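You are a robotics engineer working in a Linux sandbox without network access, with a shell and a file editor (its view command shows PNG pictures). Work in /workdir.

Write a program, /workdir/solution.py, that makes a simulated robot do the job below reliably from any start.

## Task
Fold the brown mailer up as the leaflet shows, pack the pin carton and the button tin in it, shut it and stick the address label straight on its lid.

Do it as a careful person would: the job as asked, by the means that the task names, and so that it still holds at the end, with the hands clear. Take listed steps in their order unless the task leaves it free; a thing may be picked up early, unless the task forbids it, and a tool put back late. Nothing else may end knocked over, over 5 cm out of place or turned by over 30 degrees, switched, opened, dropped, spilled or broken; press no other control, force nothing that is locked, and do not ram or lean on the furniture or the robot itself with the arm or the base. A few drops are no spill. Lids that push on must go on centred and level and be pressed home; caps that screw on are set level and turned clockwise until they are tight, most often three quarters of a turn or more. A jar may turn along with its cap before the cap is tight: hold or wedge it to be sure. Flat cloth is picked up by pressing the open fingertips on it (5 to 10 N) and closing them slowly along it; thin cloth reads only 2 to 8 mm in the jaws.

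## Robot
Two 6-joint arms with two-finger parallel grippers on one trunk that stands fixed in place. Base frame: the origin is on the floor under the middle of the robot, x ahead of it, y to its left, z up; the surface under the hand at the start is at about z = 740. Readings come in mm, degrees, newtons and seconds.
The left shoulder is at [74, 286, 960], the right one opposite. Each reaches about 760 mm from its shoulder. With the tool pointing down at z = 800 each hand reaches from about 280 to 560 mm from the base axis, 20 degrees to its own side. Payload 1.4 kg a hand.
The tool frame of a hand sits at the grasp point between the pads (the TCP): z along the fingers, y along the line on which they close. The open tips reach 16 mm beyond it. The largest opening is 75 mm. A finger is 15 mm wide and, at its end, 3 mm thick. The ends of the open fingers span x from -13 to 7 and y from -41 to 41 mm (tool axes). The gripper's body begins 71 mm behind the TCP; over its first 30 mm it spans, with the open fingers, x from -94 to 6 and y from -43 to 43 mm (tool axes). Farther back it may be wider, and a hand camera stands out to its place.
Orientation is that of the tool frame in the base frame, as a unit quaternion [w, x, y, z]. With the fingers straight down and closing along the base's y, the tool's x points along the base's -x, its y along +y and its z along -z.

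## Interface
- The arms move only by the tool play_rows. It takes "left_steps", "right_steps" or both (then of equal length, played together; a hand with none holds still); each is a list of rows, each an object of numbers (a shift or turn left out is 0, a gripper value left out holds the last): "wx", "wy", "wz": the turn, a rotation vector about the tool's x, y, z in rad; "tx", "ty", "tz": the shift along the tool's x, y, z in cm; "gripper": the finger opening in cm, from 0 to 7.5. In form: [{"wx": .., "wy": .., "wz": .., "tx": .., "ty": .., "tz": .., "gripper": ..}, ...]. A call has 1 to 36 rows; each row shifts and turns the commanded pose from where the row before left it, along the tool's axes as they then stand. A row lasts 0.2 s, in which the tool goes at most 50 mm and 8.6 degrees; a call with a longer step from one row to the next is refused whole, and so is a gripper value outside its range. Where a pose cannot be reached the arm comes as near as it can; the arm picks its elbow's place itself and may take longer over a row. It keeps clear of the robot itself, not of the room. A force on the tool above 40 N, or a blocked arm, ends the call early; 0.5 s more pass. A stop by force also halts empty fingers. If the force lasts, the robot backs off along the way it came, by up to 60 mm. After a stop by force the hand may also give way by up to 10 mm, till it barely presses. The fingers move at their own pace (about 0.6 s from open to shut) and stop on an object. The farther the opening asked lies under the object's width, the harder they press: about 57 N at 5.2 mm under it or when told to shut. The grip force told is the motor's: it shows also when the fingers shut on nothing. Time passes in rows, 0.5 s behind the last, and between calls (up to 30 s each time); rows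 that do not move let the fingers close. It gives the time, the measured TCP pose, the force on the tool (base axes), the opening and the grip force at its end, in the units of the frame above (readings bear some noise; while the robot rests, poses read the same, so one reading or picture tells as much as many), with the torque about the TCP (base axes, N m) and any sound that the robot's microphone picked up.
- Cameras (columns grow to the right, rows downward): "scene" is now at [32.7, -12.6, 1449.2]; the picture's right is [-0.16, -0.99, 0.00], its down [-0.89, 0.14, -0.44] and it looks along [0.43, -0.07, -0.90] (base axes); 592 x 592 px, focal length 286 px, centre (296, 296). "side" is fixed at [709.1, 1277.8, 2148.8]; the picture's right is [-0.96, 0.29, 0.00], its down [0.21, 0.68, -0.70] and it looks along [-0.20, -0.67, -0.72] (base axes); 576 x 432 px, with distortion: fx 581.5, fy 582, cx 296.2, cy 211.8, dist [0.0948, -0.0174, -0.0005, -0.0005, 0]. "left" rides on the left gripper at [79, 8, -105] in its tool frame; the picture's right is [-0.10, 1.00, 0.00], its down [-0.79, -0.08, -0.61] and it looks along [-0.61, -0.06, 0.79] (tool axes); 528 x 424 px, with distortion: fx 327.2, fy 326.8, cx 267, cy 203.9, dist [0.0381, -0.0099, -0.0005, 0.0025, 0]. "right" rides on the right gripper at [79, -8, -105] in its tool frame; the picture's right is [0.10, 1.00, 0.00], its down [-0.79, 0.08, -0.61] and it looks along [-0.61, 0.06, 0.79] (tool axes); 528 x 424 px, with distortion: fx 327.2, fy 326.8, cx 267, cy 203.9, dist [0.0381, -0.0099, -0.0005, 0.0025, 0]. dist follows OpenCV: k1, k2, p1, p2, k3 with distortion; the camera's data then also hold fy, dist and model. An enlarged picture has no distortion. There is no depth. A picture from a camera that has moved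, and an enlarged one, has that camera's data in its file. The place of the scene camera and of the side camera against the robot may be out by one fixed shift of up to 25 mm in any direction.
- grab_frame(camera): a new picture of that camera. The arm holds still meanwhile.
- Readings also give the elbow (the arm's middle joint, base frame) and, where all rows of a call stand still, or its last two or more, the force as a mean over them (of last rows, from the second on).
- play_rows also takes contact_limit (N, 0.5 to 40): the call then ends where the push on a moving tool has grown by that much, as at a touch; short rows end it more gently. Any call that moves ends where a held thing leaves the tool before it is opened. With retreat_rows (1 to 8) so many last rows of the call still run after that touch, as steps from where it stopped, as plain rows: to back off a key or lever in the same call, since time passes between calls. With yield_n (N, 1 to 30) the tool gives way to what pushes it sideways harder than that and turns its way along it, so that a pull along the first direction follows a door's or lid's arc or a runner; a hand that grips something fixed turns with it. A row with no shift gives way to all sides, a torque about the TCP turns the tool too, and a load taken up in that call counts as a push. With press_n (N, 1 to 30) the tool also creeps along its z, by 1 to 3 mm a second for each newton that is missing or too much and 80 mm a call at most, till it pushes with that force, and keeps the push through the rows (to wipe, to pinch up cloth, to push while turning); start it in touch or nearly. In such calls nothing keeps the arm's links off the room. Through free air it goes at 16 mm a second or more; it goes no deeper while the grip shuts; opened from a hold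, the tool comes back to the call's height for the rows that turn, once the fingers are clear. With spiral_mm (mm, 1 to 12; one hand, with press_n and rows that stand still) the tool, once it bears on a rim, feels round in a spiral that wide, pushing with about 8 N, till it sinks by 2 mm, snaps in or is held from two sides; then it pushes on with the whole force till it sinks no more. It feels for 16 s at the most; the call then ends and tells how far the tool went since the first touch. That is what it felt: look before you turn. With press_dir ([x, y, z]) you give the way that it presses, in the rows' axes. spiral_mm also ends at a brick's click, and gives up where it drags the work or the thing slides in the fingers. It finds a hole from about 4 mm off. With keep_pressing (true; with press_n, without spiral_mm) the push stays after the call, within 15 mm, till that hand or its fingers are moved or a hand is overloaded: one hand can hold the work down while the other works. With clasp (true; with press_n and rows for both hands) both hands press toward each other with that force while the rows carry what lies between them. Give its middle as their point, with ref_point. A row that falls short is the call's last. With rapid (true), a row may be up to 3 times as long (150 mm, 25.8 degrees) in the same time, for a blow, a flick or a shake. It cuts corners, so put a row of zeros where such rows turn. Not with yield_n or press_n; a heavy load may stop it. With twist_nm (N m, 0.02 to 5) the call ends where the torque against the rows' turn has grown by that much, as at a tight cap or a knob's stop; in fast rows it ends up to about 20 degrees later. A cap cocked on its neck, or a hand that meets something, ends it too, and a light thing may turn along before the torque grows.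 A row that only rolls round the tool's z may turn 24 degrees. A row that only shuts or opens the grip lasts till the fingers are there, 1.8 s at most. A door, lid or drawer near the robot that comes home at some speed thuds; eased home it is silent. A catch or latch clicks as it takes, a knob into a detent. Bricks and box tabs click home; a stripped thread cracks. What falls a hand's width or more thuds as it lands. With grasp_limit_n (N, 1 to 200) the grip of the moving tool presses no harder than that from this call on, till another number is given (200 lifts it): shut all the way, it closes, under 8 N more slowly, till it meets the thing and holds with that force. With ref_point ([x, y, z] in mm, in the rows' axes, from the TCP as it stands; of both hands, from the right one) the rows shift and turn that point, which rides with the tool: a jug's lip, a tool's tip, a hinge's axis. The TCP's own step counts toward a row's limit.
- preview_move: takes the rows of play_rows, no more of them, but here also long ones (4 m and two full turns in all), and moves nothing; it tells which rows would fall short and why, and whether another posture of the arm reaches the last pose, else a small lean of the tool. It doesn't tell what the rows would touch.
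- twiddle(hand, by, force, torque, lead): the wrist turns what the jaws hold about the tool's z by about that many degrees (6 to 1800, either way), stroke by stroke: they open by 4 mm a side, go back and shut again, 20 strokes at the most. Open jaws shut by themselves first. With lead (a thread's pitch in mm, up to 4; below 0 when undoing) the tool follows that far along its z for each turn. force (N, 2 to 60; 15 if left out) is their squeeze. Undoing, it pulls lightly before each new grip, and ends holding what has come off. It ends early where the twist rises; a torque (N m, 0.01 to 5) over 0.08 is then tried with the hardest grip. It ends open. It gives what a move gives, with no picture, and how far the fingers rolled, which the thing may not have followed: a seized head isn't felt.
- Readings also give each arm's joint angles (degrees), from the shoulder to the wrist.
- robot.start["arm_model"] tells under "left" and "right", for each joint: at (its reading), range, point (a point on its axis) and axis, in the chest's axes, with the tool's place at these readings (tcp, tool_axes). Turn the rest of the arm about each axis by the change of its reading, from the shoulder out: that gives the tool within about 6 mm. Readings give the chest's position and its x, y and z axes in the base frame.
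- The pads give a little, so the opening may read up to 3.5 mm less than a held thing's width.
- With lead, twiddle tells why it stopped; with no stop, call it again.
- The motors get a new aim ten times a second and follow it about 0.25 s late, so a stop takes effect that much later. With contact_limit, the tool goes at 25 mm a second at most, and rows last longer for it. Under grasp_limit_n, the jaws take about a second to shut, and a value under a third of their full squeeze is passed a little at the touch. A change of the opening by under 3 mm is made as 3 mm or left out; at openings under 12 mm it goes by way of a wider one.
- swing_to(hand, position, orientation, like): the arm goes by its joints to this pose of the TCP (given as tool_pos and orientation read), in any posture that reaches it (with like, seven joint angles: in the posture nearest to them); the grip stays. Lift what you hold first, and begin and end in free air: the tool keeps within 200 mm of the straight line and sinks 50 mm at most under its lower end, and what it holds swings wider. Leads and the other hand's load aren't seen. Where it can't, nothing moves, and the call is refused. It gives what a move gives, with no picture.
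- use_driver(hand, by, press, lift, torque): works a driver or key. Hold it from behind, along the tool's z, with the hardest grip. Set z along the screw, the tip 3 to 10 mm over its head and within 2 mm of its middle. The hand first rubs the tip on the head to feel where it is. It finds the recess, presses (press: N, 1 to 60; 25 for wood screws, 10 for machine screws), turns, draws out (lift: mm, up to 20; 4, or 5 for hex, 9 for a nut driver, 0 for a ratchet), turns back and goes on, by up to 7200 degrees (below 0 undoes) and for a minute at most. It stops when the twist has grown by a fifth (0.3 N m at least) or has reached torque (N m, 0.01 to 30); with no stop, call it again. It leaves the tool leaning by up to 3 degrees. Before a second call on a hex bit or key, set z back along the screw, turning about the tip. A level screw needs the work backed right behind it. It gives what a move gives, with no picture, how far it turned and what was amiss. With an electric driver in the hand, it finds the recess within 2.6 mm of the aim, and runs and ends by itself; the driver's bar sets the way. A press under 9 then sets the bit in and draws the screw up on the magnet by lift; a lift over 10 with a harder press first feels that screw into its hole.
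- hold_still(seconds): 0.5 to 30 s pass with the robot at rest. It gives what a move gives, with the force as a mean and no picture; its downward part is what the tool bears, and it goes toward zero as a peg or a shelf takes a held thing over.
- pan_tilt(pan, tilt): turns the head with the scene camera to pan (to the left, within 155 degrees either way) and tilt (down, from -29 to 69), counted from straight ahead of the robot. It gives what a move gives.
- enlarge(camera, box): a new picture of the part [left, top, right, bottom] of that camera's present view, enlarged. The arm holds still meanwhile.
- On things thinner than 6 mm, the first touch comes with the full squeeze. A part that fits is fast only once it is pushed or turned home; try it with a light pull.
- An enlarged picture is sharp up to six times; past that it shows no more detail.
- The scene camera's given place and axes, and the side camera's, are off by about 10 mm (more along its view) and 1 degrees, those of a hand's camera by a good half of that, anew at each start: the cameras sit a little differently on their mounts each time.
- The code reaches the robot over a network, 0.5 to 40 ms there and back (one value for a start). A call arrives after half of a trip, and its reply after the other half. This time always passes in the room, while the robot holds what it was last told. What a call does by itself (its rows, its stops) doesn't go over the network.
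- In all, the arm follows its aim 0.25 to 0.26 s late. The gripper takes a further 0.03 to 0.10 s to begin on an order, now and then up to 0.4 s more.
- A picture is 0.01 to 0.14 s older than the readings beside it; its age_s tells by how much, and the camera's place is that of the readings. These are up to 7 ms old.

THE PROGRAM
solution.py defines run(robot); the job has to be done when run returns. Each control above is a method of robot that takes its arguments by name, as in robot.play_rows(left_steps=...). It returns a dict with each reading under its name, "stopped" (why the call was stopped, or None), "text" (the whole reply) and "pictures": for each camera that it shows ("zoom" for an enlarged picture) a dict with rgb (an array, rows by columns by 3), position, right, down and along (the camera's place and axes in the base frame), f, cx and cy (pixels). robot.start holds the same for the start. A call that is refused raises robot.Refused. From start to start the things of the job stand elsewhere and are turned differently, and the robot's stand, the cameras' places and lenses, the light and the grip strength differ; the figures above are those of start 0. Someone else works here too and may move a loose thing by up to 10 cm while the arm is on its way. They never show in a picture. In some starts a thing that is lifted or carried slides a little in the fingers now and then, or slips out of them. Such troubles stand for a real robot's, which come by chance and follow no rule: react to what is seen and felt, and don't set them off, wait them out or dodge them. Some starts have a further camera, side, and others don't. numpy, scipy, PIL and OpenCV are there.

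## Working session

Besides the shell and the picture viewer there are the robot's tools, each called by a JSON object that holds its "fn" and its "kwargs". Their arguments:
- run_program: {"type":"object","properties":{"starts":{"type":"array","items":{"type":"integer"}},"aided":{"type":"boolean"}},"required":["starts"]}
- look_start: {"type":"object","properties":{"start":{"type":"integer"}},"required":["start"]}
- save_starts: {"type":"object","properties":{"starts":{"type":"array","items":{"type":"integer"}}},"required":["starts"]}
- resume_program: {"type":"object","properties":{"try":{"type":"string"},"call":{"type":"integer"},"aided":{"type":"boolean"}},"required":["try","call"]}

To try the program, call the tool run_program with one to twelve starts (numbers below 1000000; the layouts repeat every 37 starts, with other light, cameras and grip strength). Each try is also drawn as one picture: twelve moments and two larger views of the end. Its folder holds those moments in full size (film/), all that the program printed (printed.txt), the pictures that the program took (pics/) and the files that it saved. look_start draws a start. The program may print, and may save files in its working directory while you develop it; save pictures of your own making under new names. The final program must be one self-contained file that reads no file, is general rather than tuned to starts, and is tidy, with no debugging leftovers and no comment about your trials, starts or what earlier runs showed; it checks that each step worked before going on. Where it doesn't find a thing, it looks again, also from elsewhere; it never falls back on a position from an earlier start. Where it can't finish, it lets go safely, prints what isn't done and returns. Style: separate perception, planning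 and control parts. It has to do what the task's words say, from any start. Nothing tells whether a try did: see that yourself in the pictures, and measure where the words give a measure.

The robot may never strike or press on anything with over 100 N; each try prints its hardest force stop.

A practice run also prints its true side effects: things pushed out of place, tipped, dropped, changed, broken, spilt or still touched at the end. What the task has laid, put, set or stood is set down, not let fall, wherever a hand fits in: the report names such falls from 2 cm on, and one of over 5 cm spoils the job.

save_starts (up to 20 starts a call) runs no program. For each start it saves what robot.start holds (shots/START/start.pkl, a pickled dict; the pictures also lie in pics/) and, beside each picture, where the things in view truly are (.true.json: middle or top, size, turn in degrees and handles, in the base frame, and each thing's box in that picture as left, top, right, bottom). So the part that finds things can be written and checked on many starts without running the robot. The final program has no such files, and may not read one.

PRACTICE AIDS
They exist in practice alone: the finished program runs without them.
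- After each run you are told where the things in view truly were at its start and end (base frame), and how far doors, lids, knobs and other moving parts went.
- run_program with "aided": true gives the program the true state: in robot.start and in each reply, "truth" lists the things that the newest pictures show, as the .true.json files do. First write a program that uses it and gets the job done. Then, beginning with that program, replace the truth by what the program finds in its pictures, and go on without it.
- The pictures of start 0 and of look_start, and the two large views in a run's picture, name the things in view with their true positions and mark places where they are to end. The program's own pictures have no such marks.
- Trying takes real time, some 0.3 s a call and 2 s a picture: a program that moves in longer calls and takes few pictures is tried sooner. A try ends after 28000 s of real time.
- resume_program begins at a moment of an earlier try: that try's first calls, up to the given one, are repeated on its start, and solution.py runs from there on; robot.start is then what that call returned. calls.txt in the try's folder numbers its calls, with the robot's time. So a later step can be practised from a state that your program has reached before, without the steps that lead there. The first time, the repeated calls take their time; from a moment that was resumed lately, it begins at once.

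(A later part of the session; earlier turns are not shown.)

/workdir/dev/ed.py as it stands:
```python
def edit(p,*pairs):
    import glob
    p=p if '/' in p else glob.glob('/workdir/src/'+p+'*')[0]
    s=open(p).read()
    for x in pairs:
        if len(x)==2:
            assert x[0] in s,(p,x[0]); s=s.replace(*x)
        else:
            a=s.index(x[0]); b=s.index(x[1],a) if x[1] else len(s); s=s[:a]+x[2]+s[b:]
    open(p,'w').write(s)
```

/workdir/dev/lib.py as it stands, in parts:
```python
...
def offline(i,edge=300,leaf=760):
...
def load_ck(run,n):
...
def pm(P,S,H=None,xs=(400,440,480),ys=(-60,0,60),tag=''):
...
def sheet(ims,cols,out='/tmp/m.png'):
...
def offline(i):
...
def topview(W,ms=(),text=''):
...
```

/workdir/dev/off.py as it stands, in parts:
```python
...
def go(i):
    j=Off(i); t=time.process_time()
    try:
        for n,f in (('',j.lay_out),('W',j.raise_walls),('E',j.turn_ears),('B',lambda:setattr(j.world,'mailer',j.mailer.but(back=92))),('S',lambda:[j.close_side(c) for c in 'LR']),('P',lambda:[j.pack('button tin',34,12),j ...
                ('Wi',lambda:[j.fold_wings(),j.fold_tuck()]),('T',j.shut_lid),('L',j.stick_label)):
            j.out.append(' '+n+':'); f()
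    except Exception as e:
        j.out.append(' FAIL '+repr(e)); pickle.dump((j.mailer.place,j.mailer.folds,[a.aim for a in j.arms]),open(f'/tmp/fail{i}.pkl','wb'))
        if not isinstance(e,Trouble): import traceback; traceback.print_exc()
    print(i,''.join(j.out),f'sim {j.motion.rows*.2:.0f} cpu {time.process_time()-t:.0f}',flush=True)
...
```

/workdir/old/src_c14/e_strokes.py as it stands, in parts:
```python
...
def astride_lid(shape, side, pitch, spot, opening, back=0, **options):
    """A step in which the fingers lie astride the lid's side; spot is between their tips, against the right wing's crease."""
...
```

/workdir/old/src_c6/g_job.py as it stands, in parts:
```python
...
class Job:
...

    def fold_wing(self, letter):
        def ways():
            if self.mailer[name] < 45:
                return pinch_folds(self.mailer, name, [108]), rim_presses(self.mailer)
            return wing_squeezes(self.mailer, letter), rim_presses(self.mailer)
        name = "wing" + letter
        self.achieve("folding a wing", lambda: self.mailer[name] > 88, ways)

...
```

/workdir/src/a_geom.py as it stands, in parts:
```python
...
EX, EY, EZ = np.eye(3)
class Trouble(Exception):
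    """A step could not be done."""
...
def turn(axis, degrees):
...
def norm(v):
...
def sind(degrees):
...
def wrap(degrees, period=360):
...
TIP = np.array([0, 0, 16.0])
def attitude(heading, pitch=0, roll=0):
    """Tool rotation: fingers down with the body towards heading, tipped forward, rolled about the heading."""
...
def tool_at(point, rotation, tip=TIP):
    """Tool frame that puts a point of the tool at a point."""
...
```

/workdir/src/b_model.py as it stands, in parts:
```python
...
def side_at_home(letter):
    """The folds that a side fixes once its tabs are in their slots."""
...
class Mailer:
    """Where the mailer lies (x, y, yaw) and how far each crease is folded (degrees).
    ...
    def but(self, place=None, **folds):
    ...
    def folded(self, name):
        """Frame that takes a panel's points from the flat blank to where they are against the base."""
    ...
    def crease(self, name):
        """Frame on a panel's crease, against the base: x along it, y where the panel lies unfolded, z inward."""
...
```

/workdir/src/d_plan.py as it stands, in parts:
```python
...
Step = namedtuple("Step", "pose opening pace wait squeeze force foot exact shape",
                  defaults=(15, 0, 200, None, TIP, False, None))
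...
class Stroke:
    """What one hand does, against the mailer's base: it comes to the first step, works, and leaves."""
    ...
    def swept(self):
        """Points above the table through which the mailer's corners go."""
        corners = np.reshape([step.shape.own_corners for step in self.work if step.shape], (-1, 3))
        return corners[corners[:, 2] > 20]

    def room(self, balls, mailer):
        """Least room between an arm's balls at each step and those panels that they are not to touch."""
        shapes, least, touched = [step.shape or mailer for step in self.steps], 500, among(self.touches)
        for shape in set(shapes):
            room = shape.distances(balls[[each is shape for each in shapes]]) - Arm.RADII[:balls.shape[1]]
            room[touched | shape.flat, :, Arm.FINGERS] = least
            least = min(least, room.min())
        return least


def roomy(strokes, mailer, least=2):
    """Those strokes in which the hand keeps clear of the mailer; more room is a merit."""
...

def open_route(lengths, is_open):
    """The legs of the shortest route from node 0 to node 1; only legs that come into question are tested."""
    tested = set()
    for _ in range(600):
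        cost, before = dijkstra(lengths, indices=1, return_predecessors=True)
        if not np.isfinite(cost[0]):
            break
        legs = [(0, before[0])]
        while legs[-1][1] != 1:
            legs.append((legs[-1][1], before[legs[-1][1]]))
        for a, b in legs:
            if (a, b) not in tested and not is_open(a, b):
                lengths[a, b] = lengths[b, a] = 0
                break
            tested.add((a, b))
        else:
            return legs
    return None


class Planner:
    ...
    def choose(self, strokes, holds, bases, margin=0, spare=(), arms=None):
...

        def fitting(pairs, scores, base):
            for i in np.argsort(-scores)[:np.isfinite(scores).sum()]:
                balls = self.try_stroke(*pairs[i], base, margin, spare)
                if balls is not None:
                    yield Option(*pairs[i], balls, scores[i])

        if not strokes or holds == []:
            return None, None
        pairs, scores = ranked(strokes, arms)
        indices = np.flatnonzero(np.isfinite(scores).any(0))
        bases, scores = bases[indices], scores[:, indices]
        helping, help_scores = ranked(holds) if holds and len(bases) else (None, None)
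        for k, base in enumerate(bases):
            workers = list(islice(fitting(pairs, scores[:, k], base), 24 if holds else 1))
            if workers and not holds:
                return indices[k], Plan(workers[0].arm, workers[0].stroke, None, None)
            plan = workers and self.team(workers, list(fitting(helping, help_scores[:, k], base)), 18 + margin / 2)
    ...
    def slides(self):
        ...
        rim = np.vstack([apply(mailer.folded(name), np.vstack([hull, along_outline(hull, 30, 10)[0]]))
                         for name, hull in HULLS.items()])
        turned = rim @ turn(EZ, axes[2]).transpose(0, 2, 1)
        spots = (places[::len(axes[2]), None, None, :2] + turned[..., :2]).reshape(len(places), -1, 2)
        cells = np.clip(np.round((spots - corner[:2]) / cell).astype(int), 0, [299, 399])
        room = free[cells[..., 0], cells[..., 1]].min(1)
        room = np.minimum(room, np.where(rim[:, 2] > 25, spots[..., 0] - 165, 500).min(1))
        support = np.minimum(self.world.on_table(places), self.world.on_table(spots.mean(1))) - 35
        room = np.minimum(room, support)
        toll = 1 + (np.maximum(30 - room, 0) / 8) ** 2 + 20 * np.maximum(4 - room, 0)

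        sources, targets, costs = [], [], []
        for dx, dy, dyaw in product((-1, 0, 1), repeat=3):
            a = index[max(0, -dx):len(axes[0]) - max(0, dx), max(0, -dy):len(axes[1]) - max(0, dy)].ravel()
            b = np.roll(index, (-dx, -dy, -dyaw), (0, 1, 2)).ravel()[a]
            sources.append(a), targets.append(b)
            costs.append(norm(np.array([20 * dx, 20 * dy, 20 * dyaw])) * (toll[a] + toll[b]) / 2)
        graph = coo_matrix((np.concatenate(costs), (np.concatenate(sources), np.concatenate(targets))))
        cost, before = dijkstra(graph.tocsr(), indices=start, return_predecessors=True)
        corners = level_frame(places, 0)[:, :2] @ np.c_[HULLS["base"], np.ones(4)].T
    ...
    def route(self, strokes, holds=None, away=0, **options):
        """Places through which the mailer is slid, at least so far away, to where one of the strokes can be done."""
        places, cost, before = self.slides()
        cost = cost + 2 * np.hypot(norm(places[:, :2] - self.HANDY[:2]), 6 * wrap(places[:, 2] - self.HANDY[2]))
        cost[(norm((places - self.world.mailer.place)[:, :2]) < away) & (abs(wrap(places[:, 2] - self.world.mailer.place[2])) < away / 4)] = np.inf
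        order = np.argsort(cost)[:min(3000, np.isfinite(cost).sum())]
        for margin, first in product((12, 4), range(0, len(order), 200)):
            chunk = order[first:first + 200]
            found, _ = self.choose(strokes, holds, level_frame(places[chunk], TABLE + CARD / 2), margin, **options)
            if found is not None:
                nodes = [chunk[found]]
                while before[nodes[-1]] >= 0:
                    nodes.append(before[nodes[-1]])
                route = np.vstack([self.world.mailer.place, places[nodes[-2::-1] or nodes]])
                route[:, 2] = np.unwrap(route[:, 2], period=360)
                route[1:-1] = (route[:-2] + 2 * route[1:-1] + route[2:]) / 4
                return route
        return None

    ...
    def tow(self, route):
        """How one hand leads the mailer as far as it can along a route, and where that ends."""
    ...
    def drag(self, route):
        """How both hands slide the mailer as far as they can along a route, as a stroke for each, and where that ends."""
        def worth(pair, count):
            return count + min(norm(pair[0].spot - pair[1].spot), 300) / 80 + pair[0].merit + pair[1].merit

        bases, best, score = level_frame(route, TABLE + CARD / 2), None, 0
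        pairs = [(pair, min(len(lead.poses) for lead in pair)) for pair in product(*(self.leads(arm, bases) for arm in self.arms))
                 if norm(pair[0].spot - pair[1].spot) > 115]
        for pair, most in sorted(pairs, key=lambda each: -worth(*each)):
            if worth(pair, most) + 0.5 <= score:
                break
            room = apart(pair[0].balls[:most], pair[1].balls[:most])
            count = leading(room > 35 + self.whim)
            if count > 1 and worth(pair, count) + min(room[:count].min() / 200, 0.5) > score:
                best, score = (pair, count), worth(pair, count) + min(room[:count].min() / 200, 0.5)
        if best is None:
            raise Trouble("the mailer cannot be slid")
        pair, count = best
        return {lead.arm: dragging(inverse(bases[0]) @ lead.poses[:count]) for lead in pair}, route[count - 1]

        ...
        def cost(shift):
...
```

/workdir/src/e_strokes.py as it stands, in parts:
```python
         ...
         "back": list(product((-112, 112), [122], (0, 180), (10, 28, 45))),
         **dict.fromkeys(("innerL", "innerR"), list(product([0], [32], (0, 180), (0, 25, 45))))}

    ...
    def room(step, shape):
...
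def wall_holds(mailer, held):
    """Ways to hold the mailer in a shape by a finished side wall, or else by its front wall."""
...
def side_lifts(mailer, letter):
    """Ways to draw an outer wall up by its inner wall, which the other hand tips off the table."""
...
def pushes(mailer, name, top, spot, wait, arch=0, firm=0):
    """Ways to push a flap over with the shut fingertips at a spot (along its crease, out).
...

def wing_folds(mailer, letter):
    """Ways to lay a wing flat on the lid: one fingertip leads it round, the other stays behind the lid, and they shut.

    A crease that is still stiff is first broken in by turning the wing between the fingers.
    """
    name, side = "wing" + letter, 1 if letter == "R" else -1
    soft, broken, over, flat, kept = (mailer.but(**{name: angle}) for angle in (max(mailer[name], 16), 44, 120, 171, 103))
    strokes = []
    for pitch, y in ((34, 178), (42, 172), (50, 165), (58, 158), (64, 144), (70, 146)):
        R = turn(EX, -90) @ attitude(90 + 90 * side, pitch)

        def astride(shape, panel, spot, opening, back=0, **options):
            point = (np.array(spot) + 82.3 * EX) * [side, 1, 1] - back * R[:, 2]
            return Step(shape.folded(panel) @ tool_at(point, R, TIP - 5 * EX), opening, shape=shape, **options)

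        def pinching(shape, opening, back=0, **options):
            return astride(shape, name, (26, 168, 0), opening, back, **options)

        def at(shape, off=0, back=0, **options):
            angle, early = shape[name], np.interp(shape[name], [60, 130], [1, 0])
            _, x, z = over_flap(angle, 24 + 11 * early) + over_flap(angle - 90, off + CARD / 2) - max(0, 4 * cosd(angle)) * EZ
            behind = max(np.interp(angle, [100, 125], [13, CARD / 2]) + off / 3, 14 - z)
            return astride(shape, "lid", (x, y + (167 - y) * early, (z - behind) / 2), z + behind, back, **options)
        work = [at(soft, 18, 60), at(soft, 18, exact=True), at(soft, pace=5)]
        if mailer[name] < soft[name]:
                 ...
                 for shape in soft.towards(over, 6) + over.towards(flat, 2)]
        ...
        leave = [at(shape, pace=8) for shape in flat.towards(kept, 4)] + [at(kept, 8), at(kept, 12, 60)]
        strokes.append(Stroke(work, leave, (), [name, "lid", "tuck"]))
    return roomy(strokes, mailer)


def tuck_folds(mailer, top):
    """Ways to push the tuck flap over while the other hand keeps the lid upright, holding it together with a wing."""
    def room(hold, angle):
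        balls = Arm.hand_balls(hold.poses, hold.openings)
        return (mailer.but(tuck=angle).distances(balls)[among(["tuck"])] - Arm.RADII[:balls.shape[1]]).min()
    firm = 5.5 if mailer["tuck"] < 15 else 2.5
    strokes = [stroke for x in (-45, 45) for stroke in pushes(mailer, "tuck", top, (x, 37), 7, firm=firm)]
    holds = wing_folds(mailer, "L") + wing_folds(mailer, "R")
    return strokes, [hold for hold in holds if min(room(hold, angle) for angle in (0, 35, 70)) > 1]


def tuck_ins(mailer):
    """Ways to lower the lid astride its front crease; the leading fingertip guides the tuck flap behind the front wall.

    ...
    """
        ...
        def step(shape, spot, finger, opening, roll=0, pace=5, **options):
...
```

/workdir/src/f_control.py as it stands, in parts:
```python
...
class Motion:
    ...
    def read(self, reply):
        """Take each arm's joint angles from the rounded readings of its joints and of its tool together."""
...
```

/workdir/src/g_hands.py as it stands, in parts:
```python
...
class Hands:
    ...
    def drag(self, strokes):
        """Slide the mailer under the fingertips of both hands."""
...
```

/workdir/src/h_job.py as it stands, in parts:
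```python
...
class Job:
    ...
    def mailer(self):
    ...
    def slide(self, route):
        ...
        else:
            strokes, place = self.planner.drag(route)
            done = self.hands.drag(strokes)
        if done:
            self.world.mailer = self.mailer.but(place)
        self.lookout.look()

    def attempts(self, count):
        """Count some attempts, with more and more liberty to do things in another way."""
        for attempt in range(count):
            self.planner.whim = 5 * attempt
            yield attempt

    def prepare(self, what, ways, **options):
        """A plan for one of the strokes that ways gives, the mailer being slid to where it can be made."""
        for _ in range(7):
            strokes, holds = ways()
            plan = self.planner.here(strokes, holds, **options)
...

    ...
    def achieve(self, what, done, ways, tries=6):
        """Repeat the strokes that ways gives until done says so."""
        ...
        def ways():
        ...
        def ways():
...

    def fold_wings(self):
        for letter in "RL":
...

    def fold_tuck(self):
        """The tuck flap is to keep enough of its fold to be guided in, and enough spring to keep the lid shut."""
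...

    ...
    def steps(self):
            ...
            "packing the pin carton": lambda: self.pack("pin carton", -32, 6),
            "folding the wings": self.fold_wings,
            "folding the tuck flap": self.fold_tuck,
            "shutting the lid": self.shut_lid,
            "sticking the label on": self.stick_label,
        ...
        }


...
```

```bash
cd /workdir && cat > /tmp/e1.py <<'EOF'
exec(open('dev/ed.py').read())
edit('e',
('''        """Points above the table through which the mailer's corners go."""''','''    def room(self, balls''',
'''        """Points above the table through which those corners of the mailer go that the stroke moves."""
        corners = np.array([step.shape.own_corners for step in self.work if step.shape] or [np.zeros((1, 3))])
        return corners[(corners[..., 2] > 20) & (norm(corners - corners[0]) > 10)]

'''),
('def wing_folds(mailer, letter):','''def astride_lid(shape, panel, side, pitch, spot, opening, back=0, **options):
    """A step in which the fingers lie astride a panel of the lid; spot is between their tips, against a wing's crease."""
    R = turn(EX, -90) @ attitude(90 + 90 * side, pitch)
    point = (np.array(spot) + 82.3 * EX) * [side, 1, 1] - back * R[:, 2]
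    return Step(shape.folded(panel) @ tool_at(point, R, TIP - 5 * EX), opening, shape=shape, **options)


def wing_folds(mailer, letter):'''),
('''        R = turn(EX, -90) @ attitude(90 + 90 * side, pitch)

        def astride(''','''        def pinching(''',''),
('astride(shape, name, (26','astride_lid(shape, name, side, pitch, (26'),
('''            return astride(shape, "lid", (x, y + (167 - y) * early, (z - behind) / 2), z + behind, back, **options)''',
'''            spot = x, y + (167 - y) * early, (z - behind) / 2
            return astride_lid(shape, "lid", side, pitch, spot, z + behind, back, **options)'''),
('''[name, "lid", "tuck"]))
    return roomy(strokes, mailer)
''','''[name, "lid"] + ["tuck"] * (mailer["tuck"] < 15)))
    return roomy(strokes, mailer)


def lid_grips(mailer):
    """Ways to hold the upright lid, and by it the mailer, at a side whose wing is not yet folded."""
    strokes = []
    for (name, side), pitch, y in product((("wingL", -1), ("wingR", 1)), (50, 58, 66), (150, 165)):
        def at(opening, back=0, **options):
            ahead = 49 * sind(max(0, mailer[name])) if opening else 0
            return astride_lid(mailer, "lid", side, pitch, (-20, y, ahead / 2), opening + ahead, back, **options)
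        if mailer[name] < 45:
            work, leave = [at(36, 95), at(36, exact=True), at(0, wait=0.4)], [at(30, wait=0.4), at(30, 95)]
            strokes.append(Stroke(work, leave, (), [name, "lid"]))
    return roomy(strokes, mailer)
'''),
('def tuck_folds(mailer, top):','def tuck_ins','''def tuck_folds(mailer, top):
    """Ways to push the tuck flap over while the other hand keeps the lid upright, or at least the mailer in place."""
    firm = 5.5 if mailer["tuck"] < 15 else 2.5
    strokes = [stroke for x in (-45, 45) for stroke in pushes(mailer, "tuck", top, (x, 37), 7, firm=firm)]
    return strokes, lid_grips(mailer) or wall_holds(mailer, mailer)


'''))
edit('h',
('    def fold_wings(self):','    def fold_tuck','''    def fold_wing(self, letter):
        self.achieve("folding a wing", lambda: self.mailer["wing" + letter] > 90 - 2 * self.tried,
                     lambda: (wing_folds(self.mailer, letter), wall_holds(self.mailer, self.mailer)), 4)

'''),
('''            "folding the wings": self.fold_wings,
            "folding the tuck flap": self.fold_tuck,
''','''            "folding the right wing": lambda: self.fold_wing("R"),
            "folding the tuck flap": self.fold_tuck,
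            "folding the left wing": lambda: self.fold_wing("L"),
'''))
edit('dev/off.py',('[j.fold_wings(),j.fold_tuck()]',"[j.fold_wing('R'),j.fold_tuck(),j.fold_wing('L')]"))
EOF
python3 /tmp/e1.py; grep -n "def lid_grips" -A16 old/src_c14/e_strokes.py | tail -5; grep -n "def tuck_folds" -A6 old/src_c14/e_strokes.py
cat > /tmp/t1.py <<'EOF'
exec(open('/workdir/dev/lib.py').read())
W,P=offline(0)
m=Mailer([430,0,-90],**{**side_at_home('L'),**side_at_home('R')})
for tag,mm,f in (('R',m,lambda m:(wing_folds(m,'R'),wall_holds(m,m))),('T',m.but(wingR=103),lambda m:tuck_folds(m,112)),('L',m.but(wingR=103,tuck=66,lid=3),lambda m:(wing_folds(m,'L'),wall_holds(m,m))),('L75',m.but(wingR=103,tuck=75,lid=3),lambda m:(wing_folds(m,'L'),wall_holds(m,m))),('R2',m.but(wingR=80,wingL=103,tuck=66,lid=3),lambda m:(wing_folds(m,'R'),wall_holds(m,m)))):
    W.mailer=mm; S,H=f(mm); pm(P,S,H,tag=tag,xs=(400,460))
EOF
time python3 /tmp/t1.py
```

```text
417-
418-
419-def tuck_folds(mailer, top):
420-    """Ways to push the tuck flap over while the other hand keeps the lid upright."""
421-    firm = 5.5 if mailer["tuck"] < 15 else 2.5
419:def tuck_folds(mailer, top):
420-    """Ways to push the tuck flap over while the other hand keeps the lid upright."""
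421-    firm = 5.5 if mailer["tuck"] < 15 else 2.5
422-    strokes = [stroke for x in (-45, 45) for stroke in pushes(mailer, "tuck", top, (x, 37), 7, firm=firm)]
423-    return strokes, lid_grips(mailer, "L") + lid_grips(mailer, "R")
424-
425-
R 6 40
400 r..rrrrrRr....... | rrrrrrrrRr....... | rrrrrrrrRr.......
460 rrrrrrrrR........ | rrrrrrrrR........ | rrrrrrrrR........
T 2036 4
400 .....lllRrrr..... | ....llllLrr...... | ....llllLlr......
460 .......lRrrr..... | ......llLr....... | ..l..lllLr.......
L 6 36
400 .......lLllllllll | .......lLllllllll | .......lLlllll..l
460 ........Lllllllll | ........Lllllllll | ........Llll.lll.
L75 6 36
400 .......lLllllllll | .......lLllllllll | .......lLlllll..l
460 ........Lllllllll | ........Lllllllll | ........Llllllll.
R2 6 36
400 rrrrrrrrRrr...... | rrrrrrrrRrr...... | rrrrrrrrRrr......
460 rrrr.rrrRr....... | rrrrrrrrRr....... | rrrrrrrrRr.......Traceback (most recent call last):
  File "/tmp/e1.py", line 2, in <module>
    edit('e',
    ~~~~^^^^^
    ('''        """Points above the table through which the mailer's corners go."""''','''    def room(self, balls''',
    ^^^^^^^^^^^^^^^^^^^^^^^^^^^^^^^^^^^^^^^^^^^^^^^^^^^^^^^^^^^^^^^^^^^^^^^^^^^^^^^^^^^^^^^^^^^^^^^^^^^^^^^^^^^^^^^^^^
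    ...<44 lines>...
    
    
    '''))
    ^^^^^
  File "<string>", line 9, in edit
ValueError: substring not found

real	1m7.984s
user	1m8.293s
sys	0m0.108s
```

```bash
cd /workdir && python3 - <<'EOF'
s=open('/tmp/e1.py').read()
s=s.replace("edit('e',\n","edit('d',\n",1).replace("""'''),
('def wing_folds(mailer, letter):'""","""'''))
edit('e',
('def wing_folds(mailer, letter):'""",1)
open('/tmp/e1.py','w').write(s)
EOF
python3 /tmp/e1.py && time python3 /tmp/t1.py
```

```text
R 6 40
400 r..rrrrrRr....... | rrrrrrrrRr....... | rrrrrrrrRr.......
460 rrrrrrrrR........ | rrrrrrrrR........ | rrrrrrrrR........
T 2036 2
400 .......rRrrrr.... | .......rRrr...... | ........Rrr......
460 .......rRrrr..r.. | ........Rr....... | ........Rr.......
L 2 36
400 ........Llll..... | ........Llll..... | ........_lll.....
460 ........Llllll... | ........_lllll... | ........_lll.l...
L75 2 36
400 ........Llll..... | ........Llll..... | ........_lll.....
460 ........Llllll... | ........_lllll... | ........_lllll...
R2 2 36
400 ....rrrrR........ | ....rrrrRr....... | ....rrrrRr.......
460 ...r.rrrR........ | ..rrrrrrR........ | ..rrrrrrRr.......
real	1m3.895s
user	1m4.078s
sys	0m0.104s
```

```bash
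cd /workdir && ls runs | grep ^123; cat dev/h.py | head -120; grep -E '^#|TROUBLE|slide' runs/123_start13/trace.txt | cut -c1-220 | tail -20; ls runs/123_start13 | grep ck
```

```text
123_start10
123_start13
123_start14
123_start15
123_start16
123_start2
123_start29
123_start4
123_start5
123_start7
123_start8
123_start9

# ---- dev harness
import pickle,time,re,base64,zlib,io
np.set_printoptions(suppress=True,linewidth=200,precision=1,legacy="1.25")
NM={'front wall':'front','back wall':'back','lid':'lid','tuck flap':'tuck'}
for a,b in (('left','L'),('right','R')):
    NM.update({a+' outer wall':'outer'+b,a+' wall top':'top'+b,a+' inner wall':'inner'+b,a+' back ear':'back_ear'+b,a+' front ear':'front_ear'+b,a+' lid wing':'wing'+b})
def sh(f): return ' '.join(f"{k.replace('front_ear','fe').replace('back_ear','be').replace('outer','o').replace('inner','i').replace('top','t').replace('wing','w')}={v:.0f}" for k,v in f.items() if abs(v)>1.5)
class Spy:
    def __init__(s,r): s.r=r; s.start=r.start; s.n=0; s.zooms=0; s.tr={}; s.ang={}; s.note(r.start); s.ims=[]; s.cams={}; s.t=0
    def note(s,r):
        s.seen={}; s.t=r.get('time_s',getattr(s,'t',0))
        for t in r.get('truth',[]):
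            s.tr[t['name']]=t
            if t['name'][13:] in NM: s.seen[NM[t['name'][13:]]]=t['now']
        s.ang.update(s.seen)
    def __getattr__(s,k):
        def f(**kw):
            s.n+=1; s.zooms+=k=="enlarge"; r=getattr(s.r,k)(**kw); s.note(r)
            if k=='play_rows':
                ex=[l for l in r['text'].split('\n') if l and not re.match(r'(left_|right_|time_s|chest|head|left joints|right joints|truth|stops so far)',l)]
                if ex: say('   !',s.n,str(ex)[:130])
            return r
        return f
    def mailer(s):
        b=s.tr['brown mailer']; return Mailer([*b['centre'][:2],b['yaw']],**s.ang)
    def pic(s,tag,cams=('scene','side'),c=None,rad=200):
        c=apply(JOBS[0].mailer.base,[0,20,50]) if c is None else c
        for cam in cams:
            if cam in HANDS: im=s.grab_frame(camera=cam)['pictures'][cam]['rgb']
            else:
                if cam not in s.cams:
                    try: s.cams[cam]=s.grab_frame(camera=cam)['pictures'][cam]
                    except Exception: s.cams[cam]=None
                p=s.cams[cam]
                if p is None: continue
                d=c-p['position'];z=d@p['along'];u=d@p['right']/z*p['f']+p['cx'];v=d@p['down']/z*p['f']+p['cy'];w=rad/z*p['f']
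                im=s.enlarge(camera=cam,box=[int(u-w),int(v-w*.75),int(u+w),int(v+w*.75)])['pictures']['zoom']['rgb']
            im=cv2.cvtColor(im,cv2.COLOR_RGB2BGR);h=im.shape[0];k=min(h,int(im.shape[1]*.75));im=cv2.resize(im[(h-k)//2:(h+k)//2],(400,300),interpolation=cv2.INTER_AREA)
            cv2.putText(im,tag,(3,14),0,.5,(0,255,255),1);s.ims.append(im)
    def done(s):
        if s.ims:
            n=min(4,len(s.ims))
            ims=s.ims+[0*s.ims[0]]*(-len(s.ims)%n);cv2.imwrite('m.png',np.vstack([np.hstack(ims[i:i+n]) for i in range(0,len(ims),n)]))
class P_(pickle.Pickler):
    def persistent_id(s,o):
        if isinstance(o,Spy): return 'spy'
        if isinstance(o,type) and globals().get(o.__name__) is o and o.__module__==__name__: return o.__name__
class U_(pickle.Unpickler):
    def persistent_load(s,k): return s.spy if k=='spy' else globals()[k]
SUM=[]; QLOG=[]
QUIET=False
def say(*a): QUIET or print(*a); print(*a,file=TR,flush=True); SUM.append(' '.join(map(str,a)))
STATE=None; VERBOSE=False; PICS=None
def stepwise(mo,spy):
    f=Motion.follow
    def follow(self,arm,steps,base,**kw):
        if not VERBOSE or len(steps)>30: return f(self,arm,steps,base,**kw)
        for st in steps:
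            old=dict(spy.ang); ok=f(self,arm,[st],base,**kw); r=self.reply; m=spy.mailer(); iB=inverse(m.base)
            print(f"    {spy.n} {arm.hand[0]} tip={apply(iB@arm.pose,TIP).round()} e={(iB[:3,:3]@(apply(arm.pose,TIP)-apply(arm.aimed,TIP))).round()} F={(iB[:3,:3]@r[arm.hand+'_ft_force']).round()} w={arm.opening:.0f}/{r[arm.hand+'_finger_force']:.0f} B={apply(inverse(base),m.base[:3,3])[:2].round()},{wrap(m.place[2]-bearing(base[:3,0])):.0f},{spy.tr['brown mailer']['tilt']}",sh({k:v for k,v in spy.seen.items() if abs(v-old.get(k,0))>1}))
            if PICS and len(steps)>3: spy.pic(str(spy.n),PICS,rad=150)
            if not ok: return False
        return True
    Motion.follow=follow
_rd=Motion.read; TR=open('trace.txt','w'); OLD={}
def _read(s,r):
    before=[a.q.copy() for a in s.arms]; op=[a.opening for a in s.arms]; _rd(s,r); spy=SPY[0]; j=JOBS[0]
    if j.mailer is None or j.world.label is None: return
    m=tm() if spy.tr else j.mailer; iB=inverse(m.base); o=f'{spy.n} t={spy.t:.0f}'
    for a,q,w in zip(s.arms,before,op):
        if abs(a.q-q).max()>.004 or abs(a.opening-w)>1:
            o+=f" {a.hand[0]} tip={apply(iB@a.pose,TIP).round()} e={(iB[:3,:3]@(apply(a.pose,TIP)-apply(a.aimed,TIP))).round()} F={(iB[:3,:3]@r[a.hand+'_ft_force']).round()} w={a.opening:.0f}"
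    if spy.tr: o+=f" B={m.place.round()},{spy.tr['brown mailer']['tilt']} "+' '.join(sh({k:99}).replace('99',f'{v:.0f}') for k,v in spy.seen.items() if abs(v-OLD.get(k,0))>1.5); OLD.update({k:v for k,v in spy.seen.items() if abs(v-OLD.get(k,0))>1.5})
    lb=spy.tr.get('address label')
    if lb and OLD.get('lb',lb['centre']+[lb['yaw']])!=lb['centre']+[lb['yaw']]: T=iB@true('address label'); o+=f" LB={T[:3,3].round()},{bearing(T[:3,0]):.0f},{lb['tilt']}"
    if lb: OLD['lb']=lb['centre']+[lb['yaw']]
    print(re.sub(r'\.(?=[ \]])','',re.sub(' +',' ',o)).replace('[ ','['),r['stopped'] or '',file=TR,flush=True)
Motion.read=_read
VLOG=[]; LOOKS=[]; SPY=[]; JOBS=[]
_vi=View.__init__
def _vinit(s,picture,T,balls=(),balance=None):
    s.k=len(VLOG); cv2.imwrite(f'v{s.k}.jpg',picture['rgb'][...,::-1],[cv2.IMWRITE_JPEG_QUALITY,96,cv2.IMWRITE_JPEG_SAMPLING_FACTOR,cv2.IMWRITE_JPEG_SAMPLING_FACTOR_444])
    VLOG.append(dict(k=s.k,n=SPY[0].n,p={k:v for k,v in picture.items() if k!='rgb'},T=T,balls=balls,balance=balance)); _vi(s,picture,T,balls,balance)
View.__init__=_vinit
def dump(): pickle.dump(dict(views=VLOG,looks=LOOKS,fits=FITS),open('log.pkl','wb'))
def save(s):
    spy=SPY[0]; b=io.BytesIO(); r=s.motion.reply; s.motion.reply={k:v for k,v in r.items() if k!='pictures'}
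    P_(b).dump((s.__dict__,spy.n,spy.tr,spy.ang)); open(f'ck{spy.n}.txt','w').write('STATE='+repr(base64.b64encode(zlib.compress(b.getvalue())))+'\n')
_sl=Job.slide
def _slide(s,r): say('  slide to',r[-1].round()); _sl(s,r)
Job.slide=_slide
_pf=Hands.perform
def perform(s,plan,*a,**k):
    T=plan.stroke.poses[0]; print(file=TR,end='\n',*(f"  do {plan.arm.hand[0]} z={T[:3,2].round(1)} at={T[:3,3].round()} n={len(plan.stroke.steps)}",'hold '+str(plan.hold.poses[2][:3,3].round()) if plan.hold else ''))
    return _pf(s,plan,*a,**k)
Hands.perform=perform
TRUST=True
def hook(j):
    spy=SPY[0]; look=Lookout.look; cal=Lookout.calibrate; fi=Lookout.find_item; fl=Lookout.find_label
    def true(n):
        t=spy.tr[n]; return j.D@level_frame([*t['centre'][:2],t['yaw']],t['centre'][2])
    def tm():
        T=true('brown mailer'); m=spy.mailer().but([*T[:2,3],bearing(T[:3,0])]); tl=spy.tr['brown mailer']['tilt']
        if tl>3 and m['back']<60: m=m.but(rear=tl); m=m.but(m.place-np.r_[m.base[:2,:2]@m.folded('base')[:2,3],0])
        return m
    j_=dict(last=None)
    def calibrate_(s):
        cal(s)
        if spy.tr: j.D=j.mailer.base@inverse(spy.mailer().base); say('cal',j.mailer.place,spy.mailer().place,round(spy.t))
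        save(j)
    def look_(s,*a,**k):
        n0=len(VLOG); pred=j.mailer; del QLOG[:]
        if not TRUST: globals()['track']=lambda views,l,m:(m,1)
        look(s,*a,**k); est=j.mailer; t=tm() if spy.tr else est; last=getattr(j,'last',pred)
        LOOKS.append(dict(views=list(range(n0,len(VLOG))),n=spy.n,things={k:(v.T,v.outline,v.thickness) for k,v in j.world.things.items()},tilt=spy.tr['brown mailer']['tilt'] if spy.tr else 0,**{k:(m.place,m.folds) for k,m in dict(pred=pred,est=est,true=t,last=last).items()}))
        if not TRUST: j.world.mailer=t
        j.last=j.mailer
        err=sh({k:est[k]-t[k] for k in t.folds if abs(est[k]-t[k])>(7 if 'ear' in k else 4)})+(' P'+str(est.place-t.place) if norm((est.place-t.place)[:2])>2.5 or abs(wrap(est.place[2]-t.place[2]))>1 else '')
        say(f"#{spy.n} t={spy.t:.0f}",t.place.round() if gap(t.base,last.base)[0]>3 else '',sh({k:v+1e-3*0 for k,v in t.folds.items() if abs(v-last[k])>2.5}),'TILT' if LOOKS[-1]['tilt']>3 else '','ERR '+err if TRUST and err else '',QLOG if len(QLOG)>1 or QLOG[0]<.8 else ''); save(j); dump()
#397 t=1048  front=72 beR=85 feR=85   
#413 t=1102  back=92 beR=85 beL=50   
  slide to [310. 100. -90.]
#430 t=1142 [310. 103. -89.] front=80 back=89 beR=85 beL=50   
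#446 t=1194  front=80 back=83 beL=85   
  slide to [ 330.   80. -100.]
#463 t=1232 [330.  81. -99.] front=80   
#481 t=1288  front=75 beR=85 feR=85 feL=82   
#509 t=1345  front=80 beR=85 feR=85 oL=44   
#527 t=1390  back=88 beR=85 feR=85 beL=85 feL=82   
  slide to [ 370.   80. -110.]
#544 t=1426 [ 370.   80. -109.] beR=84 feR=85 beL=85 feL=82   
#577 t=1512  front=90 feR=85 oL=90 tL=82 iL=97 beL=90 feL=90   
  slide to [ 290. -180.  -80.]
#596 t=1560 [ 275. -118.  -92.]    
  slide to [ 290. -180.  -80.]
TROUBLE the mailer cannot be slid
#602 t=1570     
  slide to [ 290. -180.  -80.]
TROUBLE the mailer cannot be slid
ck107.txt
ck125.txt
ck145.txt
ck165.txt
ck185.txt
ck205.txt
ck223.txt
ck242.txt
ck258.txt
ck276.txt
ck294.txt
ck311.txt
ck328.txt
ck346.txt
ck363.txt
ck379.txt
ck397.txt
ck413.txt
ck430.txt
ck446.txt
ck463.txt
ck481.txt
ck509.txt
ck527.txt
ck544.txt
ck577.txt
ck596.txt
ck602.txt
ck62.txt
ck89.txt
```

```bash
cd /workdir && cat > /tmp/t2.py <<'EOF'
exec(open('/workdir/dev/lib.py').read())
ims=[]
for n in (577,596):
    P=load_ck('123_start13',n)['planner']; W=P.world; m=W.mailer
    S,H=side_lifts(m,'R'); print(len(S),len(H))
    t=time.time(); r=P.route(S,H,24); print(r.round(),time.time()-t)
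    p,pl=P.tow(r); print(pl)
    ims.append(cv2.resize(topview(W,[m,m.but(r[-1])]),None,fx=2,fy=2))
pm(P,S,H)
sheet(ims,2)
EOF
time python3 /tmp/t2.py
```

```text
2 39
[[ 369.   79. -109.]
 [ 350.   75. -110.]
 [ 335.   60. -110.]
 [ 325.   40. -110.]
 [ 315.   20. -110.]
 [ 310.    0. -110.]
 [ 305.  -20. -108.]
 [ 295.  -40. -102.]
 [ 290.  -60. -100.]
 [ 290.  -80. -100.]
 [ 285. -100.  -98.]
 [ 275. -120.  -92.]
 [ 270. -140.  -90.]
 [ 270. -160.  -88.]
 [ 275. -175.  -82.]
 [ 290. -180.  -80.]] 5.436196327209473
[ 275.  -120.   -92.5]
3 39
[[ 275. -117.  -92.]
 [ 271. -139.  -90.]
 [ 270. -160.  -87.]
 [ 275. -175.  -82.]
 [ 290. -180.  -80.]] 4.986124038696289
None
 3 39
400 ........Rrrrr.... | ........Rrrrr.... | ........Rrrrrr...
440 .......rRrrr..... | .......rRrrrr.... | .......rRrrrr....
480 ......rrRrrr..... | ......rrRrrr..... | .......rRrrrr....
real	0m15.070s
user	0m14.828s
sys	0m0.660s
```

View /tmp/m.png

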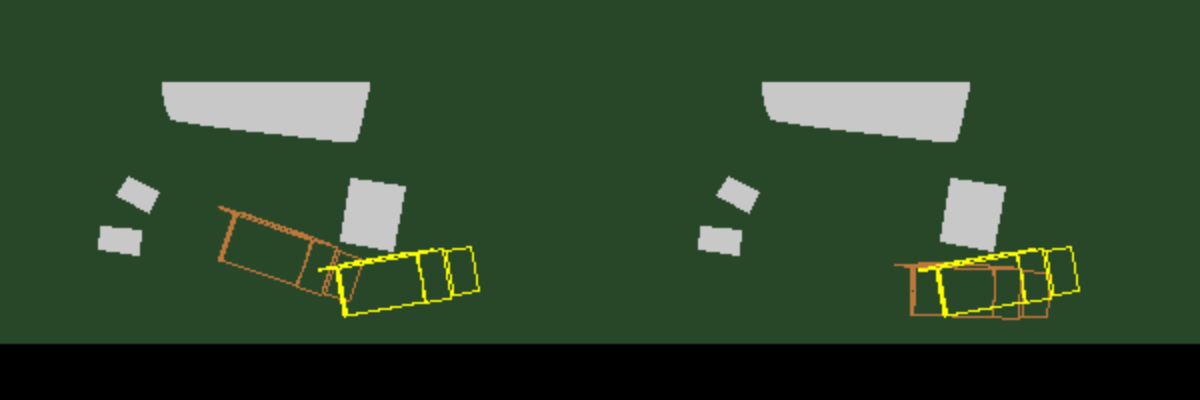

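```bash
cd /workdir && cat > /tmp/e2.py <<'EOF'
exec(open('dev/ed.py').read())
edit('e',('list(product([0], [32], (0, 180), (0, 25, 45))))}','list(product((-22, 0, 22), [32], (0, 180), (0, 15, 30, 45, 58))))}'))
edit('d',
('''in another way

''','''in another way
        self.shunned = []  # places to which the hands have failed to slide the mailer

'''),
('def open_route(','''def akin(places, place, mm):
    """Which places of the mailer lie within so many mm of a place, and within a quarter as many degrees."""
    return (norm((places - place)[:, :2]) < mm) & (abs(wrap(places[:, 2] - place[2])) < mm / 4)


def open_route('''),
('''        room = np.minimum(room, support)
''','''        room = np.minimum(room, support)
        for place in self.shunned:
            room = np.minimum(room, np.where(akin(places, place, 45), 4, 500))
'''),
('''        cost[(norm((places - self.world''','''        order = np''','''        cost[akin(places, self.world.mailer.place, away)] = np.inf
'''),
('''            raise Trouble("the mailer cannot be slid")
''','''            return None, None
'''))
edit('h',
('''            strokes, place = self.planner.drag(route)
''','''            strokes, place = self.planner.drag(route)
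            if not strokes:
                self.planner.shunned.extend(route[1:])
                return
'''),
('''        for _ in range(7):
            strokes, holds = ways()''','''        self.planner.shunned.clear()
        for _ in range(10):
            strokes, holds = ways()'''))
EOF
python3 /tmp/e2.py; sed -i "s/P=load_ck('123_start13',n)\['planner'\];/P=load_ck('123_start13',n)['planner']; P.shunned=[];/; s/print(r.round(),/print(r[-1].round(),/" /tmp/t2.py; time python3 /tmp/t2.py
```

```text
14 39
[390. 240. -40.] 7.5365049839019775
[390. 240. -40.]
14 39
[390. 240. -40.] 8.102736234664917
None
 14 39
400 .......rRrrrrr... | .......rRrrrrr... | .......rRrrrrrr..
440 .......rRrrrrr... | .......rRrrrrr... | .......rRrrrrr...
480 .....rrrRrrrr.... | ......rrRrrrrr... | ......rrRrrrrr...
real	0m22.674s
user	0m22.400s
sys	0m0.700s
```

```bash
cd /workdir && grep -E '^#|TROUBLE|slide' runs/123_start2/trace.txt | cut -c1-200 | tail -42; cat dev/tr.sh
```

```text
#206 t=487  front=50   
#224 t=529 [ 444.  150. -124.] front=83   
#242 t=582  back=50   
  slide to [370. 140. 270.]
#257 t=622 [375. 140. -91.]    
  slide to [370. 180. 270.]
#275 t=665 [371. 180. -91.]    
#294 t=726  back=83 beR=-4 beL=-4   
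#313 t=786  front=67 back=96 beR=-38 beL=-38   
#329 t=836  back=92 beR=49   
#346 t=886 [372. 179. -92.] back=82 beR=86   
  slide to [410. 200. 300.]
#363 t=937 [413. 200. -61.] front=83   
#382 t=989  front=77 feR=87   
#399 t=1040  front=77 beL=49   
#416 t=1091  front=77 beL=85   
  slide to [410. 140. 270.]
#433 t=1132 [410. 144. -90.] front=83 beL=85   
#453 t=1187  front=76 beL=85 feL=87   
#480 t=1243 [413. 142. -91.] front=84 oL=46 beL=85   
#497 t=1283     
#514 t=1326  back=88 feR=87   
#548 t=1410 [411. 142. -91.] oL=51 tL=43 iL=67   
#583 t=1495  front=84 tL=42 feL=87  ERR iL=4 
#614 t=1565 [409. 143. -93.] tL=43 iL=69  ERR iL=4 P[ -0.9  -2.4 360.8] 
#648 t=1640  front=84 iL=69 feL=87   
#668 t=1688  front=83 back=88 iL=69 feL=87   
#702 t=1770 [403. 138. -95.] front=84 iL=69 feL=87   
#736 t=1853  feL=87  ERR iL=4 
TROUBLE closing a side did not work
#742 t=1859  front=84 tL=42 iL=69 feL=87  ERR iL=4 
#761 t=1905  front=83 back=88 tL=42 iL=69 feL=87   
#797 t=1989  front=84 iL=69 feL=87  ERR iL=5 
#830 t=2064  front=84 feR=87 tL=42 iL=69 feL=87   
#849 t=2111  front=83 back=88 feR=87 tL=42 iL=69 feL=87   
#879 t=2186  front=84 feR=87 tL=42 iL=69 feL=87   
#913 t=2266  front=84 tL=42 iL=69 feL=87   
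#948 t=2344  front=84 iL=69 feL=87   
#968 t=2391  front=83 back=89 tL=42 iL=69 feL=87   
#1001 t=2474  front=84 tL=42 iL=69 feL=87  ERR iL=4 P[ -0.9  -2.6 360.1] 
#1036 t=2555  front=84 tL=42 iL=69 feL=87  ERR iL=4 
TROUBLE closing a side did not work
#!/bin/bash
awk -v a=$2 -v b=$3 '{n=$1+0; if(n>0)c=n} c>=a && c<=b' /workdir/runs/$1/trace.txt | grep -v '^[0-9]* t=[0-9]* B=[^a-z]*$' | cut -c1-190
```

```bash
cd /workdir && dev/tr.sh 123_start2 514 583 | cut -c1-170; ls runs/123_start2 | grep -v '^v\|^ck'
```

```text
515 t=1332 r tip=[80 -65 91] e=[-0 -0 1] F=[0 -0 2] w=28 B=[415 141 -91],0  
518 t=1334 r tip=[32 -57 42] e=[1 1 1] F=[4 -3 1] w=28 B=[415 141 -91],0  
520 t=1336 r tip=[31 -58 41] e=[0 0 -0] F=[-0 1 2] w=28 B=[415 141 -91],0  
521 t=1338 r tip=[31 -60 39] e=[0 -0 -1] F=[-2 3 -1] w=3 B=[415 141 -91],0  
522 t=1340 r tip=[33 -54 38] e=[-12 5 9] F=[2 -3 2] w=3 B=[415 142 -91],0 front=91 
523 t=1345 l tip=[-230 -3 55] e=[1 1 -1] F=[0 -0 2] w=45 B=[415 142 -92],0  
526 t=1347 l tip=[-190 -4 45] e=[0 -1 -1] F=[-2 2 -3] w=45 B=[415 142 -92],0  
528 t=1354 l tip=[-74 3 44] e=[2 4 5] F=[-0 -3 4] w=45 r tip=[33 -56 38] e=[-11 3 8] F=[2 -3 5] w=3 B=[415 140 -92],0 tL=68 iL=45 oL=90 feL=90 beL=90 
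529 t=1359 l tip=[-79 2 14] e=[1 3 3] F=[-0 0 2] w=33 B=[415 140 -92],0 iL=78 oL=88 tL=78 
530 t=1361 l tip=[-90 4 15] e=[-0 0 -0] F=[2 4 -2] w=9 r tip=[32 -55 38] e=[-11 1 9] F=[3 -1 5] w=3 B=[412 141 -91],0 oL=90 iL=112 tL=68 
531 t=1363 l tip=[-87 3 16] e=[2 0 0] F=[1 2 -3] w=16 B=[412 141 -91],0 iL=105 
532 t=1366 l tip=[-88 2 19] e=[1 -1 -1] F=[1 4 -4] w=9 B=[412 141 -91],0 iL=111 
533 t=1371 l tip=[-89 3 17] e=[1 1 1] F=[1 2 -4] w=16 B=[413 141 -91],0 iL=108 
534 t=1373 l tip=[-89 3 20] e=[0 1 0] F=[-0 1 0] w=9 B=[413 141 -91],0 iL=113 
535 t=1378 l tip=[-88 4 15] e=[0 -1 -0] F=[1 1 -3] w=16 r tip=[34 -54 37] e=[-11 1 8] F=[1 -1 5] w=3 B=[410 142 -91],0 iL=108 tL=66 
536 t=1381 l tip=[-89 6 20] e=[-1 1 0] F=[-0 1 0] w=9 B=[410 142 -91],0 iL=114 
537 t=1386 l tip=[-89 5 13] e=[-1 1 3] F=[-0 -10 14] w=9 B=[411 142 -91],0 tL=68 
538 t=1387 l tip=[-88 6 14] e=[-0 2 1] F=[2 0 -4] w=20 B=[411 142 -91],0 iL=106 tL=66 
539 t=1390 l tip=[-87 6 89] e=[-0 1 0] F=[-0 1 -3] w=75 B=[411 143 -91],0 iL=68 tL=43 feL=88 beL=85 oL=52 
540 t=1395 l tip=[-295 -165 253] e=[0 0 1] F=[0 0 -1] w=75 B=[411 143 -91],0  
541 t=1398 r tip=[33 -54 38] e=[1 -1 -3] F=[-3 3 -2] w=26 B=[411 142 -91],0 front=84 
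542 t=1400 r tip=[80 -57 88] e=[-2 -1 -2] F=[-3 3 -2] w=30 B=[411 142 -91],0  
543 t=1405 r tip=[234 -101 311] e=[-0 -1 -1] F=[1 -1 -4] w=75 B=[411 142 -91],0  
544 t=1410 l tip=[-97 -77 295] e=[-1 0 1] F=[-0 0 -1] w=75 B=[411 142 -91],0  
#548 t=1410 [411. 142. -91.] oL=51 tL=43 iL=67   
  do l z=[ 0.5  0.6 -0.6] at=[-154.   -8.  121.] n=26 hold [ 61. -57.  52.]
549 t=1418 r tip=[94 -58 97] e=[1 -0 1] F=[2 -2 1] w=28 B=[411 142 -91],0  
552 t=1420 r tip=[54 -53 40] e=[0 2 1] F=[4 -4 2] w=28 B=[411 142 -91],0  
553 t=1421 r tip=[52 -53 40] e=[-1 1 1] F=[-1 0 1] w=28 B=[411 142 -91],0  
554 t=1422 r tip=[53 -53 40] e=[-1 1 1] F=[1 0 1] w=28 B=[411 142 -91],0  
555 t=1423 r tip=[54 -54 38] e=[1 1 -1] F=[-1 1 1] w=28 B=[411 142 -91],0  
556 t=1425 r tip=[54 -57 39] e=[0 2 -0] F=[-3 4 -0] w=3 B=[415 141 -92],0 front=87 
557 t=1427 r tip=[53 -57 37] e=[-10 5 6] F=[3 -4 5] w=3 B=[415 140 -92],0 front=91 
558 t=1431 l tip=[-146 -7 109] e=[-0 -1 -1] F=[1 0 3] w=75 B=[415 140 -92],0  
   glance 197 moved 7 true 6 left 1
561 t=1434 l tip=[-93 2 50] e=[1 0 1] F=[-2 -1 3] w=75 B=[415 140 -92],0  
562 t=1441 l tip=[-80 2 13] e=[0 1 1] F=[-0 0 2] w=34 r tip=[54 -56 37] e=[-9 4 7] F=[2 -1 5] w=3 B=[414 139 -93],0 iL=96 oL=88 feL=89 tL=60 beL=89 
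563 t=1444 l tip=[-90 3 13] e=[0 -0 -2] F=[2 3 -0] w=9 r tip=[53 -57 37] e=[-9 3 7] F=[3 -2 5] w=3 B=[413 139 -92],0 oL=90 iL=115 tL=64 
564 t=1446 l tip=[-88 2 14] e=[2 -1 -1] F=[0 0 -3] w=17 B=[413 139 -92],0 iL=109 
565 t=1448 l tip=[-89 3 19] e=[1 -1 -1] F=[1 2 -1] w=9 B=[412 139 -92],0 iL=115 
566 t=1454 l tip=[-87 5 16] e=[2 1 0] F=[1 -0 -3] w=16 B=[412 140 -92],0 iL=108 
   ! 567 ['stopped in row 6 (left hand): the held thing left the tool; the commanded pose is now the measured one']
567 t=1456 l tip=[-88 5 19] e=[1 1 -1] F=[-1 1 -0] w=9 B=[412 140 -92],0 iL=113 tL=66 stopped in row 6 (left hand): the held thing left the tool; the commanded pose is no
568 t=1458 r tip=[54 -56 37] e=[-9 2 6] F=[0 1 9] w=3 B=[412 140 -92],0  
569 t=1459 l tip=[-88 5 20] e=[1 1 -0] F=[1 4 -0] w=10 B=[412 140 -92],0  
570 t=1464 l tip=[-88 3 15] e=[1 -2 -1] F=[1 1 -4] w=16 B=[411 140 -92],0 iL=107 
571 t=1467 l tip=[-89 5 18] e=[-0 -1 -1] F=[-1 -0 -0] w=9 B=[411 140 -92],0 iL=114 
572 t=1471 l tip=[-89 4 11] e=[-0 -1 2] F=[-0 -7 15] w=9 B=[411 140 -92],0 iL=112 tL=68 
573 t=1473 l tip=[-88 5 13] e=[1 -0 -1] F=[1 3 -3] w=20 B=[411 140 -92],0 iL=106 tL=66 
574 t=1476 l tip=[-87 6 88] e=[1 0 -0] F=[0 1 -2] w=75 B=[411 141 -92],0 iL=68 tL=42 feL=88 beL=85 oL=52 
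575 t=1481 l tip=[-293 -171 251] e=[1 -1 -1] F=[1 -0 -3] w=75 B=[411 141 -92],0  
576 t=1483 l tip=[-289 -177 252] e=[1 -1 -0] F=[1 -1 -3] w=75 r tip=[58 -52 35] e=[2 -1 -4] F=[-3 5 -1] w=26 B=[411 142 -93],0 front=84 
577 t=1486 r tip=[96 -55 93] e=[0 -2 -3] F=[-2 3 -2] w=30 B=[411 142 -93],0  
578 t=1490 r tip=[239 -91 312] e=[-1 -1 -0] F=[1 -1 -4] w=75 B=[411 142 -93],0  
579 t=1495 l tip=[-92 -79 294] e=[-1 0 0] F=[-1 3 2] w=75 B=[411 142 -93],0  
#583 t=1495  front=84 tL=42 feL=87  ERR iL=4 
  do l z=[ 0.5  0.6 -0.6] at=[-153.   -8.  121.] n=26 hold [ 41. -61.  52.]
calls.txt
film
film.png
log.pkl
pics
printed.txt
solution.py
trace.txt
```

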